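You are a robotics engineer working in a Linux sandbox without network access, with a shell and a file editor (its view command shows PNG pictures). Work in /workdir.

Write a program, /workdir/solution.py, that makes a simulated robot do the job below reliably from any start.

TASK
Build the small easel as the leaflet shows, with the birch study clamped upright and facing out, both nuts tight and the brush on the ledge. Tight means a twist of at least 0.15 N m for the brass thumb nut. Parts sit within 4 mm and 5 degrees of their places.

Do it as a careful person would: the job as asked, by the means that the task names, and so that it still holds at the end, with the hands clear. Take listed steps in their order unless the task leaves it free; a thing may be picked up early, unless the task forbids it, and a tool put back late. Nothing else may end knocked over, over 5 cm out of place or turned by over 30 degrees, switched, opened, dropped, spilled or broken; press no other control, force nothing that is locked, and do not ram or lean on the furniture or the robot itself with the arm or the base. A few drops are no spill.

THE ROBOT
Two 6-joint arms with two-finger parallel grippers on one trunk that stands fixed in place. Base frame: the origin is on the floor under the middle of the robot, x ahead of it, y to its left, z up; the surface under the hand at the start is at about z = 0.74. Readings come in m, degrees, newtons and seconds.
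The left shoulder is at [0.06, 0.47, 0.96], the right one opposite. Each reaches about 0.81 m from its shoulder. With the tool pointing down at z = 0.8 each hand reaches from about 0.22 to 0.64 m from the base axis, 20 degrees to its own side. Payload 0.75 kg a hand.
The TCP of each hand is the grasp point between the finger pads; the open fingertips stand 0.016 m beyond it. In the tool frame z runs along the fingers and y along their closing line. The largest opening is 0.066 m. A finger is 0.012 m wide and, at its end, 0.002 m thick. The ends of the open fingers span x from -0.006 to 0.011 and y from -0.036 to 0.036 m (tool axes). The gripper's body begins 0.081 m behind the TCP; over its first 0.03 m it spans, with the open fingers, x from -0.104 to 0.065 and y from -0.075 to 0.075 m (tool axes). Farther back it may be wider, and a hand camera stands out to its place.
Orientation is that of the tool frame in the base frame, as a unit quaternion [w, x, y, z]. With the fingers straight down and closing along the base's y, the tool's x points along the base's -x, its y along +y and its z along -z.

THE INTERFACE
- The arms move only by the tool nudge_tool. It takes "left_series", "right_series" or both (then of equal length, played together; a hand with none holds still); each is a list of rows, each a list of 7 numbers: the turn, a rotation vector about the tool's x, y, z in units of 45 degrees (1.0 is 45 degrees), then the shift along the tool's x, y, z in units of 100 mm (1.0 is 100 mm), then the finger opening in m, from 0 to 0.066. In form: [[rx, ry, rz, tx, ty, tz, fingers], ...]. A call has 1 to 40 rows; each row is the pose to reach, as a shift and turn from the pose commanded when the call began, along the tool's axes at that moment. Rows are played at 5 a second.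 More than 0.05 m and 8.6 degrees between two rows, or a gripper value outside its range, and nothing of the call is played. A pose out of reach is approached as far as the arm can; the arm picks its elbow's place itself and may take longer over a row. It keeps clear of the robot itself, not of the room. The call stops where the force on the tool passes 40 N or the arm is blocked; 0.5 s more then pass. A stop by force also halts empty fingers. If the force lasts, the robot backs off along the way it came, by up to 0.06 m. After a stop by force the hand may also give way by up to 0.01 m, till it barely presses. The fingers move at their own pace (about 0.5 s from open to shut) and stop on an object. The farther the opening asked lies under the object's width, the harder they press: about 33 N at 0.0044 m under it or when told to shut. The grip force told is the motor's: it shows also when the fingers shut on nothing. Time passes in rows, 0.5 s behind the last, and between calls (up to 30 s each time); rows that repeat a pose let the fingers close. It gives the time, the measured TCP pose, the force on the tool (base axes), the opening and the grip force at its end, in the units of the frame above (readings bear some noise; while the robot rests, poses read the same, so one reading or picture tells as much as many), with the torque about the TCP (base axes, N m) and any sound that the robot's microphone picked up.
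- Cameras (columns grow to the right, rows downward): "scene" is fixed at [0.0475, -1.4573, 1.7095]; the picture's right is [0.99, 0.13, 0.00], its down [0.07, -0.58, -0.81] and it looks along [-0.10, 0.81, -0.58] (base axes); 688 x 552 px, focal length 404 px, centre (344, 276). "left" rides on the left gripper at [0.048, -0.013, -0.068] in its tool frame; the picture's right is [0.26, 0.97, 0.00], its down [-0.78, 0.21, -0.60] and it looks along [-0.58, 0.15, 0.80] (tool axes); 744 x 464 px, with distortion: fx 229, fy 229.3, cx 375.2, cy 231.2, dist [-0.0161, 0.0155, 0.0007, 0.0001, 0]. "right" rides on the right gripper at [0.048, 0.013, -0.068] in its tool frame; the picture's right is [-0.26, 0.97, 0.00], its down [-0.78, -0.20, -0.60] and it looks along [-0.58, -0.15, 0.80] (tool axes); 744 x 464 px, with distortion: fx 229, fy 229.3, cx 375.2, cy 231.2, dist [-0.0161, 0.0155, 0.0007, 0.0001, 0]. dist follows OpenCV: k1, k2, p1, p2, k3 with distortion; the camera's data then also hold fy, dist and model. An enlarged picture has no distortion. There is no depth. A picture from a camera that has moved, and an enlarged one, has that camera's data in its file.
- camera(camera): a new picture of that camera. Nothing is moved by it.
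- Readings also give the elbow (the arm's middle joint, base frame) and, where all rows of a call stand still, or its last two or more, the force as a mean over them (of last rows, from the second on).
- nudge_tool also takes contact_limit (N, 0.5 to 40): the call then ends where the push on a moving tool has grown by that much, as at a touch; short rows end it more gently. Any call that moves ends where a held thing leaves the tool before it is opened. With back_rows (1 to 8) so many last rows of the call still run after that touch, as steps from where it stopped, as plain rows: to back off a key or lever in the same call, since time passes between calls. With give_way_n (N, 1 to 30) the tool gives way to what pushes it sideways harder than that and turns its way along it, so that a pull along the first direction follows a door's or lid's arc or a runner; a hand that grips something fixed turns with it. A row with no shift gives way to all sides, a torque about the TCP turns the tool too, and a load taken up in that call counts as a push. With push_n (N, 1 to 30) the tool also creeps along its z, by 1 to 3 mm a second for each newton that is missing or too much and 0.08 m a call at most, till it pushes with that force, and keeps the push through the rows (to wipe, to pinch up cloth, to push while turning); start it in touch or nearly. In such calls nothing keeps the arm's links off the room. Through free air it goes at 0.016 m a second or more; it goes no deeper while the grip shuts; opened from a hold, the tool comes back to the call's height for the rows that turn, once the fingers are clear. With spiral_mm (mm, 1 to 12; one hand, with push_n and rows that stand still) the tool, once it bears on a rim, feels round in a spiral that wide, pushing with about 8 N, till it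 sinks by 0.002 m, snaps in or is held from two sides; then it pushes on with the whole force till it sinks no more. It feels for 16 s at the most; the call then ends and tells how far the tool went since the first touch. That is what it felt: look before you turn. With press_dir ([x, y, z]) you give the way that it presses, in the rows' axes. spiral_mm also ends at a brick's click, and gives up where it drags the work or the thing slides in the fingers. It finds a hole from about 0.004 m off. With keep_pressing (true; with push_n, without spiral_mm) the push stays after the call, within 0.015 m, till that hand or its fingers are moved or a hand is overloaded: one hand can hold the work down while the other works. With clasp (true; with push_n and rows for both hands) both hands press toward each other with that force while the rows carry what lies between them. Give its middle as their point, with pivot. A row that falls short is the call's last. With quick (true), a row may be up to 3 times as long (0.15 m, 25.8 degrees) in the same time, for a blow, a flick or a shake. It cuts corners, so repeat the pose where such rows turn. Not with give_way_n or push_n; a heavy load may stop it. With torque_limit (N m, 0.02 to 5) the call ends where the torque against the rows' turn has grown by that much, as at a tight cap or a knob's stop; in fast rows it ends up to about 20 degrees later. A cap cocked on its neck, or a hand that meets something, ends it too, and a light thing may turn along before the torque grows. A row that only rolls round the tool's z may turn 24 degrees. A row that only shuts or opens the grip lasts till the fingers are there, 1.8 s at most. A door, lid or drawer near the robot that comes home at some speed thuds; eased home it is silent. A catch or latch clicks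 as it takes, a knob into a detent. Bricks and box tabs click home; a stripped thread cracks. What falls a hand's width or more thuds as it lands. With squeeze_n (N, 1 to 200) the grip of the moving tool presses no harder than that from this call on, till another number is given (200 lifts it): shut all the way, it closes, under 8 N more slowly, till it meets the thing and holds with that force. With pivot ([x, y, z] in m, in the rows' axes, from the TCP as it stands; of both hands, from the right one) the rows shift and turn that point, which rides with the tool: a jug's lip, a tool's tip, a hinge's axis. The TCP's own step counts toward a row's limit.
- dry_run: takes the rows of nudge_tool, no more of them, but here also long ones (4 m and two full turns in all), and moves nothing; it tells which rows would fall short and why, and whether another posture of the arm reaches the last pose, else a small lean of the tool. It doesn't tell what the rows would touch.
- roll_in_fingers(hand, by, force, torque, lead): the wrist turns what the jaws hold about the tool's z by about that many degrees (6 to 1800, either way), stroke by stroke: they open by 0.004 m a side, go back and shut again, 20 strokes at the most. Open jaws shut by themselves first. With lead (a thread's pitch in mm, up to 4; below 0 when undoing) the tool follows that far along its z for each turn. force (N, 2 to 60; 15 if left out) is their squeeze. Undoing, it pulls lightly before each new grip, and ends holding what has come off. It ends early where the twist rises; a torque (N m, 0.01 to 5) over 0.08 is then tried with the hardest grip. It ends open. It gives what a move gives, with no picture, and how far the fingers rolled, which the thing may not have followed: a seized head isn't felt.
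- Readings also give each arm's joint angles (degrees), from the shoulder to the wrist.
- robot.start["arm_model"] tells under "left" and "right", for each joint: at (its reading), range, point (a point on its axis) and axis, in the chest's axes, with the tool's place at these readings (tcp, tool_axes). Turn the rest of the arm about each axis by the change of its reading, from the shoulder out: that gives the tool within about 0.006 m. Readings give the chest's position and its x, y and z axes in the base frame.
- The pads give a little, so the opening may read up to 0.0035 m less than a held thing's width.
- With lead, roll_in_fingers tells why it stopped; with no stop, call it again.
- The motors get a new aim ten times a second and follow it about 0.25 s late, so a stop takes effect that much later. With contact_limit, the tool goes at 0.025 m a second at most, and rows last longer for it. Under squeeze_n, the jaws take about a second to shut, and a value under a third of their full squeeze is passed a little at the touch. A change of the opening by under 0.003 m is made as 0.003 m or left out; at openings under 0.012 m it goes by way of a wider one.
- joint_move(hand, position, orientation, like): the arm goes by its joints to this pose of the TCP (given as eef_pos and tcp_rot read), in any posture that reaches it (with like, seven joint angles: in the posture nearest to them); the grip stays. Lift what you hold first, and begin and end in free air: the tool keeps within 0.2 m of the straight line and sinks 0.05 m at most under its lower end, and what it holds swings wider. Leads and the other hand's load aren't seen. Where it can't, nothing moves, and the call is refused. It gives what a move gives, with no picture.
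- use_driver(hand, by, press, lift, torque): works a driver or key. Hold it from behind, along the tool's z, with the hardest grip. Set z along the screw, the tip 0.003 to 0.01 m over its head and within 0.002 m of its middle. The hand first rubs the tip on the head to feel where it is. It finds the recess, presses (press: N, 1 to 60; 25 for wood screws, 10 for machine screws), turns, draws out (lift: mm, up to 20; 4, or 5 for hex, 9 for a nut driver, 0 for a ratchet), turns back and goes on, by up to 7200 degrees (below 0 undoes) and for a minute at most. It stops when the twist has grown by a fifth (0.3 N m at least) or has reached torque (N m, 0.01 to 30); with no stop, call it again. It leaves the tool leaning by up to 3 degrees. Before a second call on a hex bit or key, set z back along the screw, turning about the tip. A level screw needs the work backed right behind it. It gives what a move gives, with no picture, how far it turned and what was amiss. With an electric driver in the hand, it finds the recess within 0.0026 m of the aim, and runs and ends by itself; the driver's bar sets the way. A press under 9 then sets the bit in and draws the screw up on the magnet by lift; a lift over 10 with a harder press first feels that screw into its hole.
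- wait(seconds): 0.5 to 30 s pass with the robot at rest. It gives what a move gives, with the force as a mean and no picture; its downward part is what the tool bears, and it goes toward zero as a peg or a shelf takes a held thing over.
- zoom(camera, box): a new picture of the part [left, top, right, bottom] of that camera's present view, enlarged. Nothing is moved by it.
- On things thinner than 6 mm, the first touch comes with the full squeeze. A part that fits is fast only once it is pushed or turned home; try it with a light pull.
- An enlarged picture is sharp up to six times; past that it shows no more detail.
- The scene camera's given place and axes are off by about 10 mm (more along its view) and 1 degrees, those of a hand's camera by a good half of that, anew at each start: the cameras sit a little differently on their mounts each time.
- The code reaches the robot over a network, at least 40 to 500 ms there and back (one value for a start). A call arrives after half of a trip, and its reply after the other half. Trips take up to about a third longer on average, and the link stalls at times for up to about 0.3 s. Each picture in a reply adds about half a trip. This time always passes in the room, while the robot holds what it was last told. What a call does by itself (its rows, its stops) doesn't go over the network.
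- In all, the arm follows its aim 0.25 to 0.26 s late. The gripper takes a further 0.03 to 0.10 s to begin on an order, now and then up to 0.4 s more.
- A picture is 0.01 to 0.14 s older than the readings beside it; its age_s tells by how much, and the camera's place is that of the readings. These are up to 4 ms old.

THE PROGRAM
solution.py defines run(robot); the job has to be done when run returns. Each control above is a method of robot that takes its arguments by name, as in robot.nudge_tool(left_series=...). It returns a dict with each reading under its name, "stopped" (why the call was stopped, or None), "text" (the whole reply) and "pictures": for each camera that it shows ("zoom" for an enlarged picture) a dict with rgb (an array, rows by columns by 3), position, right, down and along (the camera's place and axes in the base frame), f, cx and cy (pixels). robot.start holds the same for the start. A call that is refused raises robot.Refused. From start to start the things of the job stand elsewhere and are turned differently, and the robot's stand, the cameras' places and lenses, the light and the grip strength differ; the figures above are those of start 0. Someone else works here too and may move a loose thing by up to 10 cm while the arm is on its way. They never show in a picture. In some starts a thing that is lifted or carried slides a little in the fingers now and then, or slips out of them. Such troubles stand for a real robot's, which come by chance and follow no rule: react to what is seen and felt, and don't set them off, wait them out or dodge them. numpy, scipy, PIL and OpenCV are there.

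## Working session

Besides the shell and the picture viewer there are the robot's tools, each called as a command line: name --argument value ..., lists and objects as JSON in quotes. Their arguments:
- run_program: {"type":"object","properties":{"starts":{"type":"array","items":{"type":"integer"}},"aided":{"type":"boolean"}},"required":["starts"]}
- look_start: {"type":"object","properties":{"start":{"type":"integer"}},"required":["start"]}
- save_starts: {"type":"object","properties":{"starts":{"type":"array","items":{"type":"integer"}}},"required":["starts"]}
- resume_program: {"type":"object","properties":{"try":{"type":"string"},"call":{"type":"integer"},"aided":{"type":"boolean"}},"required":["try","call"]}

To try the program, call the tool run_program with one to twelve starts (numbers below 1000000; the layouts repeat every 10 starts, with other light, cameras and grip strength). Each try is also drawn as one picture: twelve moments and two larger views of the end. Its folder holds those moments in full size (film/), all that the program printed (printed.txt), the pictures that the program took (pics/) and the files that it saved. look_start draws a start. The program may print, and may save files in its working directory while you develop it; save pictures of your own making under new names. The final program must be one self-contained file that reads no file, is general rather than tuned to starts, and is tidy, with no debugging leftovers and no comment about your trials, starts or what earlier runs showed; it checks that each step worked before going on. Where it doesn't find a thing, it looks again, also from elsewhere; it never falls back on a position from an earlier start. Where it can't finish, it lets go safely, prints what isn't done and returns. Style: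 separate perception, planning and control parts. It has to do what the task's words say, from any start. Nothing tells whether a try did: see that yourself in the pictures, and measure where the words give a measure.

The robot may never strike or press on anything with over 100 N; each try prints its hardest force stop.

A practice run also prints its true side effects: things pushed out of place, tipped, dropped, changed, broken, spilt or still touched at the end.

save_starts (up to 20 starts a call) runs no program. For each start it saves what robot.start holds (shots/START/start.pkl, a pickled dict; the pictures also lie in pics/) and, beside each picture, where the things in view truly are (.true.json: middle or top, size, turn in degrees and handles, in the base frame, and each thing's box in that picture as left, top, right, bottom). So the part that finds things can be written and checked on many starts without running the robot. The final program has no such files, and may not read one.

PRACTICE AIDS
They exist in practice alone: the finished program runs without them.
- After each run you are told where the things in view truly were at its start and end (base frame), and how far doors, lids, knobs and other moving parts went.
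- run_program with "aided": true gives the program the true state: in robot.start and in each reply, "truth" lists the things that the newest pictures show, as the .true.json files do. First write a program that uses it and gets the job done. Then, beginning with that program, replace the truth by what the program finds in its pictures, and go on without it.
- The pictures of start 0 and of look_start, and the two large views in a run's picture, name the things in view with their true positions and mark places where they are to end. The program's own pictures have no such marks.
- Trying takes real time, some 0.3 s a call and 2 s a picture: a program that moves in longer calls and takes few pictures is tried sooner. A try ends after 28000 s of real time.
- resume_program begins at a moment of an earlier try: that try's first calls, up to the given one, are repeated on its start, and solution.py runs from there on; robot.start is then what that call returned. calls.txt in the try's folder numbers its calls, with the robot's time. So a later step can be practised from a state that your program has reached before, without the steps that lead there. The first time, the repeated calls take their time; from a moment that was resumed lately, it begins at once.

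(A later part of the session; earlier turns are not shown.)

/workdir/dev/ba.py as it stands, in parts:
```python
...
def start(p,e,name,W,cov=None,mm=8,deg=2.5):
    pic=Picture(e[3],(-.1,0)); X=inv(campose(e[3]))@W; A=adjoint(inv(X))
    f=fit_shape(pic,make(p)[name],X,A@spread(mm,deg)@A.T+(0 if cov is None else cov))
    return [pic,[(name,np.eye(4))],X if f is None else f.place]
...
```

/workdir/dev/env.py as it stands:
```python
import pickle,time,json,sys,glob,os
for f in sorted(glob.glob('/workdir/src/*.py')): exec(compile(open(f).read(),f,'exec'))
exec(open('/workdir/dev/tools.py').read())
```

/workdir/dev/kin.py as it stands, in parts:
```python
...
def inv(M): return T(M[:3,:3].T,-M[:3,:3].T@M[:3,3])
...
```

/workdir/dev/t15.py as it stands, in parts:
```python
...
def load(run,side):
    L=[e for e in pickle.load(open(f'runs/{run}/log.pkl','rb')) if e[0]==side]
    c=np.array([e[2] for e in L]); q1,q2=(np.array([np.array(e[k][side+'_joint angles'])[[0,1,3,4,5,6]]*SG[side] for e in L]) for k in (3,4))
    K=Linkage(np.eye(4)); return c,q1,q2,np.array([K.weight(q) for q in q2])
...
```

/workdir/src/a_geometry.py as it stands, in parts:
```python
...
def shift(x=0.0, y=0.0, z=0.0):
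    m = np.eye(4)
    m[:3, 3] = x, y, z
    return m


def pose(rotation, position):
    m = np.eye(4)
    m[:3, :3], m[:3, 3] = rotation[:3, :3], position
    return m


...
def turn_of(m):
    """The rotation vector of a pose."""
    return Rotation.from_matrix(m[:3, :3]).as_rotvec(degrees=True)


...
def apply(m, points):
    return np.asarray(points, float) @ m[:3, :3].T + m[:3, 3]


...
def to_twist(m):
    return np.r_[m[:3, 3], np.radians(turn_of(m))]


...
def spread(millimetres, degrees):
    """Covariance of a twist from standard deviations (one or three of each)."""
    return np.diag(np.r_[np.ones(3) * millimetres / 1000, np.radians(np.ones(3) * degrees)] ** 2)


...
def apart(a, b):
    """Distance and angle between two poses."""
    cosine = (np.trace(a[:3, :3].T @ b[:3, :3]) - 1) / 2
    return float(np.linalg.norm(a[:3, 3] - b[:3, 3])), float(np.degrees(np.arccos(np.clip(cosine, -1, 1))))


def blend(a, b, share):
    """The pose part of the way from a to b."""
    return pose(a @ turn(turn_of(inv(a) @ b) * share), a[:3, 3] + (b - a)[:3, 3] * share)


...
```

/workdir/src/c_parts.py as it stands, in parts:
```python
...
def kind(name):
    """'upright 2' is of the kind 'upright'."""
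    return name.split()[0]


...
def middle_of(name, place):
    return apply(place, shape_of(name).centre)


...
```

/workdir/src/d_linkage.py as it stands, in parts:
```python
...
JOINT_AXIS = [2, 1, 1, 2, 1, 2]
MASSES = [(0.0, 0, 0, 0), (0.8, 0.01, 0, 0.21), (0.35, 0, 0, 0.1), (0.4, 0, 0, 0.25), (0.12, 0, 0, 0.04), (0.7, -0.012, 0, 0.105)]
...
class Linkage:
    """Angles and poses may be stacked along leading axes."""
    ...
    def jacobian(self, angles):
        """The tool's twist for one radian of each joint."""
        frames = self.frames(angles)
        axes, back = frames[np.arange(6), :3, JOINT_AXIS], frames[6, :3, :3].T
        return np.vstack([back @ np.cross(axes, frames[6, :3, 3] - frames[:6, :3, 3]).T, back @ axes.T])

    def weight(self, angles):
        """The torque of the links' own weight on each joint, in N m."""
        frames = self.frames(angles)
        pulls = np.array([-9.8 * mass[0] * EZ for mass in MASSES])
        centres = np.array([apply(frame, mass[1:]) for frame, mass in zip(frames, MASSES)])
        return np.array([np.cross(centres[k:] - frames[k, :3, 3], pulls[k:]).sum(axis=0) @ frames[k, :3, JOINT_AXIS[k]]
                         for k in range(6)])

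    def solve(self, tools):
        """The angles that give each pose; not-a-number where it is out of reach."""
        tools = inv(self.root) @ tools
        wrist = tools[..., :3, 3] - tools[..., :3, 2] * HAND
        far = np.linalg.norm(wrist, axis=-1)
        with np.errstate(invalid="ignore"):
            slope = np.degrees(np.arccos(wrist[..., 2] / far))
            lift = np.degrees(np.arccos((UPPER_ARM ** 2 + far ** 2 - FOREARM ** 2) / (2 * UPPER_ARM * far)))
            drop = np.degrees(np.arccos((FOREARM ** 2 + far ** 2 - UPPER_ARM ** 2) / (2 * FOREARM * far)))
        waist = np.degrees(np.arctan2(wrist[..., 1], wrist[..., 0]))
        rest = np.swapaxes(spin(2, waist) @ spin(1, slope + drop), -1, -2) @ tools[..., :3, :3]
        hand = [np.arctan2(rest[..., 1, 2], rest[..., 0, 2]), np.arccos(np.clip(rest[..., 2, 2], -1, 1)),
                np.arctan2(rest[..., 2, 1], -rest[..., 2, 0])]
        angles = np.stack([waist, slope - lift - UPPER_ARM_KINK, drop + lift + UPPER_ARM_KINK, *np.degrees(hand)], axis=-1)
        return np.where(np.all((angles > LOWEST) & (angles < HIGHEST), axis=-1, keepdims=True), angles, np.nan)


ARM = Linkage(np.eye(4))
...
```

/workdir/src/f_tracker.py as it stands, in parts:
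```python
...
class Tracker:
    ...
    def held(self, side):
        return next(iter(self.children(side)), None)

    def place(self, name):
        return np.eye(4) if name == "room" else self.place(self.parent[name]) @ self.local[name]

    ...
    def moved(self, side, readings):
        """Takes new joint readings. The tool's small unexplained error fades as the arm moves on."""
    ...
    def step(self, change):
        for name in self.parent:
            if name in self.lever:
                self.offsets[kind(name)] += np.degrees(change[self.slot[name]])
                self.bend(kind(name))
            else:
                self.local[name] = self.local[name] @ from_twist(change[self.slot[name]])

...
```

```bash
cd /workdir; cat dev/kin.py | head -40; python - <<'E'
import pickle
s=pickle.load(open('/workdir/shots/0/start.pkl','rb'))
print({k:v for k,v in s.items() if k not in ('pictures','arm_model','text')})
print(s['pictures']['left'].keys())
import json
print(json.dumps(json.load(open('/workdir/shots/0/pics/000_left.true.json')))[:1500])
E
grep -h "stopped\|short\|reach" runs/00[5-9]*/printed.txt | cut -c1-300 | sort | uniq -c | sort -rn | head
```

```text
import numpy as np
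from scipy.spatial.transform import Rotation as Rot
np.set_printoptions(precision=4, suppress=True, linewidth=160)
def Rx(a): c,s=np.cos(np.radians(a)),np.sin(np.radians(a)); return np.array([[1,0,0],[0,c,-s],[0,s,c]])
def Ry(a): c,s=np.cos(np.radians(a)),np.sin(np.radians(a)); return np.array([[c,0,s],[0,1,0],[-s,0,c]])
def Rz(a): c,s=np.cos(np.radians(a)),np.sin(np.radians(a)); return np.array([[c,-s,0],[s,c,0],[0,0,1]])
def q2R(q): return Rot.from_quat([q[1],q[2],q[3],q[0]]).as_matrix()
def R2q(R):
    q=Rot.from_matrix(R).as_quat(); return [float(q[3]),float(q[0]),float(q[1]),float(q[2])]
def rv(v): return Rot.from_rotvec(np.array(v,float),degrees=True).as_matrix()
def lg(R): return Rot.from_matrix(R).as_rotvec(degrees=True)
def T(R=np.eye(3),p=(0,0,0)):
    M=np.eye(4); M[:3,:3]=R; M[:3,3]=p; return M
def inv(M): return T(M[:3,:3].T,-M[:3,:3].T@M[:3,3])
def unit(v): v=np.array(v,float); return v/np.linalg.norm(v)
DOWN=np.diag([-1.,1,-1])
SH={'left':np.array([.06,.47,.96]),'right':np.array([.06,-.47,.96])}
SG={'left':np.array([-1,1,1,-1,1,-1.]),'right':np.ones(6)}
L1=np.hypot(.3,.06); A1=np.degrees(np.arctan2(.06,.3)); L2=.3; L3=.1998
LO=np.array([-175,-104,2,-175,-105,-175.]); HI=np.array([175,70,178,175,126,175.])
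def canon(side,q7): return np.array(q7,float)[[0,1,3,4,5,6]]*SG[side]
def fk(side,q):
    R=Rz(q[0]); e=SH[side]+R@Ry(q[1]+A1)@[0,0,L1]; R=R@Ry(q[1]+q[2]); w=e+R[:,2]*L2
    R=R@Rz(q[3])@Ry(q[4])@Rz(q[5]); return T(R,w+R[:,2]*L3)
def ik(side,M):
    w=M[:3,3]-M[:3,2]*L3-SH[side]; d=np.linalg.norm(w)
    if d>L1+L2-1e-4 or d<0.1: return []
    q0=np.degrees(np.arctan2(w[1],w[0])); a=np.degrees(np.arccos(w[2]/d))
    b=np.degrees(np.arccos((L1*L1+d*d-L2*L2)/(2*L1*d))); c=np.degrees(np.arccos((L2*L2+d*d-L1*L1)/(2*L2*d)))
    q1=a-b-A1; q2=a+c-q1
    W=(Rz(q0)@Ry(q1+q2)).T@M[:3,:3]
    out=[]
    for s in (1,-1):
        q4=s*np.degrees(np.arccos(np.clip(W[2,2],-1,1))); q3=np.degrees(np.arctan2(s*W[1,2],s*W[0,2])); q5=np.degrees(np.arctan2(s*W[2,1],-s*W[2,0]))
        q=np.array([q0,q1,q2,q3,q4,q5])
        if np.all(q>LO) and np.all(q<HI): out.append(q)
    return out
{'stopped': None, 'clock': 0.0, 'left_eef_pos': [0.3703, 0.1943, 1.0208], 'left_tcp_rot': [-0.008, 0.002, 1.0, 0.007], 'left_ft_force': [0.3, 0.3, -0.1], 'left_wrist_torque': [-0.01, -0.02, 0.0], 'left_width': 0.0659, 'left_finger_force': 0.1, 'left_joint angles': [41.6, 11.9, 0.0, 82.1, 0.0, 87.2, 41.4], 'left_elbow': [0.1501, 0.39, 1.2411], 'right_eef_pos': [0.3301, -0.1247, 1.0495], 'right_tcp_rot': [-0.007, -0.002, 1.0, -0.008], 'right_ft_force': [-0.5, -0.4, -0.1], 'right_wrist_torque': [0.04, 0.02, -0.03], 'right_width': 0.0659, 'right_finger_force': 0.1, 'right_joint angles': [51.9, 16.7, 0.0, 69.6, 0.1, 94.9, 51.7], 'right_elbow': [0.148, -0.3569, 1.23], 'chest position': [-0.0002, -0.0, 0.9601], 'chest axes': [[1.0, 0.0, 0.0], [0.0, 1.0, 0.0], [0.0, 0.0, 1.0]]}
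dict_keys(['position', 'right', 'down', 'along', 'f', 'cx', 'cy', 'fy', 'dist', 'model', 'age_s', 'rgb'])
{"time_s": 0.0, "things": [{"name": "easel upright", "centre": [0.475, 0.051, 0.759], "size": [0.018, 0.016, 0.231], "yaw": -92.0, "tilt": 90, "foot_top_z": [0.751, 0.767], "box": [244, 63, 267, 171]}, {"name": "easel upright", "centre": [0.485, 0.109, 0.759], "size": [0.018, 0.016, 0.231], "yaw": -88.0, "tilt": 90, "foot_top_z": [0.751, 0.767], "box": [290, 84, 308, 234]}, {"name": "easel mast", "centre": [0.465, 0.157, 0.759], "size": [0.018, 0.016, 0.25], "yaw": -89.0, "tilt": 90, "foot_top_z": [0.751, 0.767], "box": [320, 67, 350, 234]}, {"name": "easel ledge", "centre": [0.463, -0.33, 0.761], "size": [0.21, 0.058, 0.021], "yaw": -179.0, "tilt": 0, "foot_top_z": [0.751, 0.772], "box": [-30, 147, -15, 163]}, {"name": "birch study", "centre": [0.625, -0.375, 0.813], "size": [0.18, 0.012, 0.125], "yaw": -90.0, "tilt": 0, "foot_top_z": [0.751, 0.876]}, {"name": "easel clamp block", "centre": [0.565, -0.442, 0.763], "size": [0.05, 0.056, 0.025], "yaw": 113.0, "tilt": 0, "foot_top_z": [0.751, 0.776]}, {"name": "easel head rail", "centre": [0.46, 0.212, 0.758], "size": [0.18, 0.03, 0.014], "yaw": -1.0, "tilt": 0, "foot_top_z": [0.751, 0.765], "box": [348, 105, 395, 222]}, {"name": "sable brush", "centre": [0.345, -0.12, 0.765], "size": [0.011, 0.011, 0.17], "yaw": -112.0, "tilt": 90, "foot_top_z": [0.76, 0.771], "box": [17, -24, 156, 20]}, {"name": "brass thumb nut", "centre": [0.629, 0.217, 0.759], "size": [0.025, 0.025, 0.016], "yaw": -128.0, "tilt": 0, "foot_top_z": [0.751, 0
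      1   ! None ["left hand out of reach, approached as far as the arm can: row 13 (row 13: the arm would meet the robot's body; short by 0.002 m and 4.0 degrees)"]
```

```bash
cd /workdir; rm -f .gitignore; mkdir -p backup; cp -r src backup/src_0; cat > src/m_arm.py <<'E'
# ============================================================================
# CONTROL 1: bringing a soft arm to where it is wanted
# ============================================================================

JOINT_SIGNS = {"left": np.array([-1, 1, 1, -1, 1, -1]), "right": np.ones(6)}
STIFFNESS = np.array([2, 4.2, 3.9, 1.4, 2, 0.2])
FAST, SLOW, CREEP = 0.033, 0.012, 0.004


class Trouble(Exception):
    """A step did not work."""


class Lag:
    """By how much each joint's command must lead its reading: the joint sags under the arm's
    weight, and friction holds it back. Three gains of each joint are learnt as the arm moves."""

    SAG = np.array([0, 0.185, 0.13, 0.62, 0.42, 0])
    PLAY, PLAY_UNDER_LOAD = np.array([0.26, 0.08, 0.1, 0.12, 0.06, 0.22]), np.array([0, 0.08, 0.08, 0.1, 0, 0])

    def __init__(self):
        self.gains = np.tile([0.0, 1.0, 1.0], (6, 1))
        self.covariance = np.tile(np.diag([0.05, 0.15, 0.25]) ** 2, (6, 1, 1))

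    def terms(self, weight, direction):
        return np.c_[np.ones(6), -self.SAG * weight, direction * (self.PLAY + self.PLAY_UNDER_LOAD * np.abs(weight))]

    def expected(self, weight, direction):
        return (self.terms(weight, direction) * self.gains).sum(axis=1)

    def learn(self, weight, direction, lag, way):
        """Takes the lag that was left at the end of a free move, over which the joints went some way."""
        terms, miss = self.terms(weight, direction), lag - self.expected(weight, direction)
        fresh = 0.01 + min(1.0, np.abs(way).max() / 20)
        for k in np.flatnonzero((np.abs(way) > 0.02) & (np.abs(miss) < 0.8)):
            covariance = self.covariance[k] + fresh * np.diag([0.05, 0.01, 0.05]) ** 2
            gain = covariance @ terms[k] / (terms[k] @ covariance @ terms[k] + 0.04 ** 2)
            self.gains[k] += gain * miss[k]
            self.covariance[k] = covariance - np.outer(gain, terms[k] @ covariance)


def read_pose(reply, side):
    return pose(Rotation.from_quat(np.roll(reply[side + "_tcp_rot"], -1)).as_matrix(), reply[side + "_eef_pos"])


def nominal_linkage(chest, side):
    return Linkage(shift(*np.round(chest, 3)) @ SHOULDERS[side])


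def read_angles(reply, side):
    """The joint readings, made finer by the reading of the TCP."""
    linkage = nominal_linkage(reply["chest position"], side)
    angles = np.array(reply[side + "_joint angles"])[[0, 1, 3, 4, 5, 6]] * JOINT_SIGNS[side]
    slope, miss = linkage.jacobian(angles), to_twist(inv(linkage.tool(angles)) @ read_pose(reply, side))
    weighted = slope.T @ np.linalg.inv(spread(0.06, 0.05))
    return angles + np.degrees(np.linalg.solve(weighted @ slope + np.eye(6) / np.radians(0.04) ** 2, weighted @ miss))


def paced(path, pace):
    """Postures along a path, one for each row. They begin gently, keep to the pace and end slowly."""
    tools, steps = ARM.tool(path), np.abs(np.diff(path, axis=0))
    lengths = np.array([max(far, turned * FAST / 6.6) for far, turned in map(apart, tools, tools[1:])])
    along = np.r_[0, np.cumsum(np.maximum(lengths, steps.max(axis=1) * FAST / 10) + 1e-9)]
    fine = np.linspace(0, along[-1], 400)
    speed = np.interp(fine, along, np.broadcast_to(pace, len(path)))
    speed = np.minimum.reduce([speed, 0.005 + 0.8 * fine, 0.0015 + 0.65 * (along[-1] - fine)])
    rows = np.r_[0, np.cumsum(np.diff(fine) / speed[1:])]
    marks = np.interp(np.linspace(0, rows[-1], 1 + int(np.ceil(rows[-1])))[1:], rows, fine)
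    return np.array([np.interp(marks, along, joint) for joint in path.T]).T


class Arm:
    """Poses and postures given to an arm are true ones, as the tracker knows them."""

    def __init__(self, robot, tracker, side):
        self.robot, self.tracker, self.side, self.lag = robot, tracker, side, Lag()
        self.nominal, self.direction, self.fingers = nominal_linkage(robot.start["chest position"], side), np.zeros(6), FULLY_OPEN
        self.read(robot.start)
        self.command = read_pose(robot.start, side)

    def read(self, reply):
        self.reply = reply
        for side in SIDES:
            self.tracker.moved(side, read_angles(reply, side))
            self.tracker.opening[side] = float(np.clip(reply[side + "_width"], 0, FULLY_OPEN))

    def tool(self):
        return self.tracker.place(self.side)

    def solve(self, tools):
        return self.tracker.linkage(self.side).solve(tools @ inv(self.tracker.local[self.side]))

    def weight(self, angles):
        name = self.tracker.held(self.side)
        if name is None or kind(name) not in FITTINGS_OF:
            return ARM.weight(angles)
        return ARM.weight(angles, FITTINGS_OF[kind(name)].mass, middle_of(name, self.tracker.local[name]))

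    def anchor(self):
        """Sets the commanded pose afresh, in free air, so that it is known exactly."""
        angles = self.tracker.readings[self.side]
        self.command = self.nominal.tool(angles + self.lag.expected(self.weight(angles), np.zeros(6)))
        turned = np.roll(Rotation.from_matrix(self.command[:3, :3]).as_quat(), 1)
        self.read(self.robot.joint_move(hand=self.side, position=self.command[:3, 3].tolist(), orientation=turned.tolist()))
        self.direction = np.zeros(6)

    def play(self, commands, **options):
        """Sends commanded poses as rows. Tells whether all of them were played."""
        rows = [self.command]
        for command in commands:
            far, turned = apart(rows[-1], command)
            count = int(np.ceil(max(far / 0.047, turned / 8.2, 0.5)))
            rows += [blend(rows[-1], command, (k + 1) / count) for k in range(count)]
        for start in range(1, len(rows), 40):
            steps = inv(self.command) @ np.array(rows[start:start + 40])
            series = [np.r_[turn_of(step) / 45, step[:3, 3] * 10, self.fingers].tolist() for step in steps]
            self.read(self.robot.nudge_tool(**{self.side + "_series": series}, **options))
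            self.command = self.command @ steps[-1]
            if self.reply["stopped"] or "out of reach" in self.reply["text"]:
                self.command, self.direction = read_pose(self.reply, self.side), np.zeros(6)
                return False
        return True

    def follow(self, path, pace, free=True, **options):
        """Moves along postures, leading each joint by its lag. Unless free, the tool may touch something."""
        start = mark = self.tracker.readings[self.side]
        aims = []
        for wanted in paced(path - self.tracker.offsets[self.side], pace):
            moving = np.abs(wanted - mark) > 0.02
            self.direction, mark = np.where(moving, np.sign(wanted - mark), self.direction), np.where(moving, wanted, mark)
            aims.append(wanted + self.lag.expected(self.weight(wanted), self.direction))
        done = self.play(self.nominal.tool(np.array(aims)), **options)
        if done and free:
            self.lag.learn(self.weight(wanted), self.direction, aims[-1] - self.tracker.readings[self.side], wanted - start)
        return done

    def line(self, target, pace=SLOW, free=True, **options):
        """Moves the tool straight to a pose."""
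        far, turned = apart(self.tool(), target)
        shares = np.linspace(0, 1, 2 + int(max(far / 0.008, turned / 3)))
        path = self.solve(np.array([blend(self.tool(), target, share) for share in shares]))
        path[0] = self.tracker.angles(self.side)
        if not np.isfinite(path).all():
            raise Trouble(f"the {self.side} arm cannot reach that far")
        return self.follow(path, pace, free, **options)

    def settle(self, target, tolerance, points=(PINCH,)):
        """Moves to a pose in free air, and corrects till some points of the tool are within tolerance of theirs."""
        for _ in range(4):
            if np.linalg.norm(apply(target, points) - apply(self.tool(), points), axis=1).max() < tolerance:
                return
            if not self.line(target):
                raise Trouble(f"the {self.side} arm was stopped")

    def press(self, force, point):
        """Pushes for a moment with a force at a point of the room, and eases off."""
        angles, tool = self.tracker.readings[self.side], self.tool()
        local = force @ tool[:3, :3]
        wrench, slope = np.r_[local, np.cross(apply(inv(tool), point), local)], ARM.jacobian(angles)
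        direction, extra = np.sign(slope.T @ wrench), slope.T @ wrench / STIFFNESS
        aim = angles + self.lag.expected(self.weight(angles), direction)
        self.play(self.nominal.tool(aim + np.outer([0.2, 0.4, 0.6, 0.8, 1, 1], extra)))
        self.relax()

    def relax(self):
        """Lets the command follow the arm, so that it presses on nothing."""
        angles, self.direction = self.tracker.readings[self.side], np.zeros(6)
        self.play([self.nominal.tool(angles + self.lag.expected(self.weight(angles), self.direction))])

    def grip(self, opening):
        """Opens the fingers so far, or shuts them. Gives the opening that they then have."""
        self.fingers = float(np.clip(opening, 0, FULLY_OPEN))
        self.play([self.command] * 2)
        return self.tracker.opening[self.side]


E
python - <<'E'
import re
p='/workdir/src/d_linkage.py'; s=open(p).read()
old=s[s.index('    def weight(self, angles):'):s.index('    def solve(self, tools):')]
new='''    def weight(self, angles, load=0.0, middle=np.zeros(3)):
        """The torque on each joint, in N m, of the links' weight and of a load with its middle in the tool's axes."""
        frames, masses = self.frames(angles), np.vstack([MASSES, np.r_[load, middle]])
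        pulls = np.outer(-9.8 * masses[:, 0], EZ)
        centres = np.einsum("kij,kj->ki", frames[:, :3, :3], masses[:, 1:]) + frames[:, :3, 3]
        moments, forces = (np.cumsum(part[::-1], axis=0)[:0:-1] for part in (np.cross(centres, pulls), pulls))
        return ((moments - np.cross(frames[:6, :3, 3], forces)) * frames[np.arange(6), :3, JOINT_AXIS]).sum(axis=1)

'''
open(p,'w').write(s.replace(old,new))
E
cat > /tmp/t.py <<'E'
exec(open('dev/env.py').read())
q=np.array([20,10,80,30,60,10.]); print(ARM.weight(q),ARM.weight(q,.1))
exec(open('backup/src_0/d_linkage.py').read()); print(ARM.weight(q))
for d in (.05,.3,2,10,60): print(d,len(paced(np.linspace(q,q+d,30),FAST)))
E
python /tmp/t.py
```

```text
[ 0.    6.26  4.19 -0.3   0.39  0.05] [ 0.    6.76  4.58 -0.38  0.48  0.05]
[ 0.    6.26  4.19 -0.3   0.39  0.05]
0.05 1
0.3 3
2 6
10 11
60 37
```

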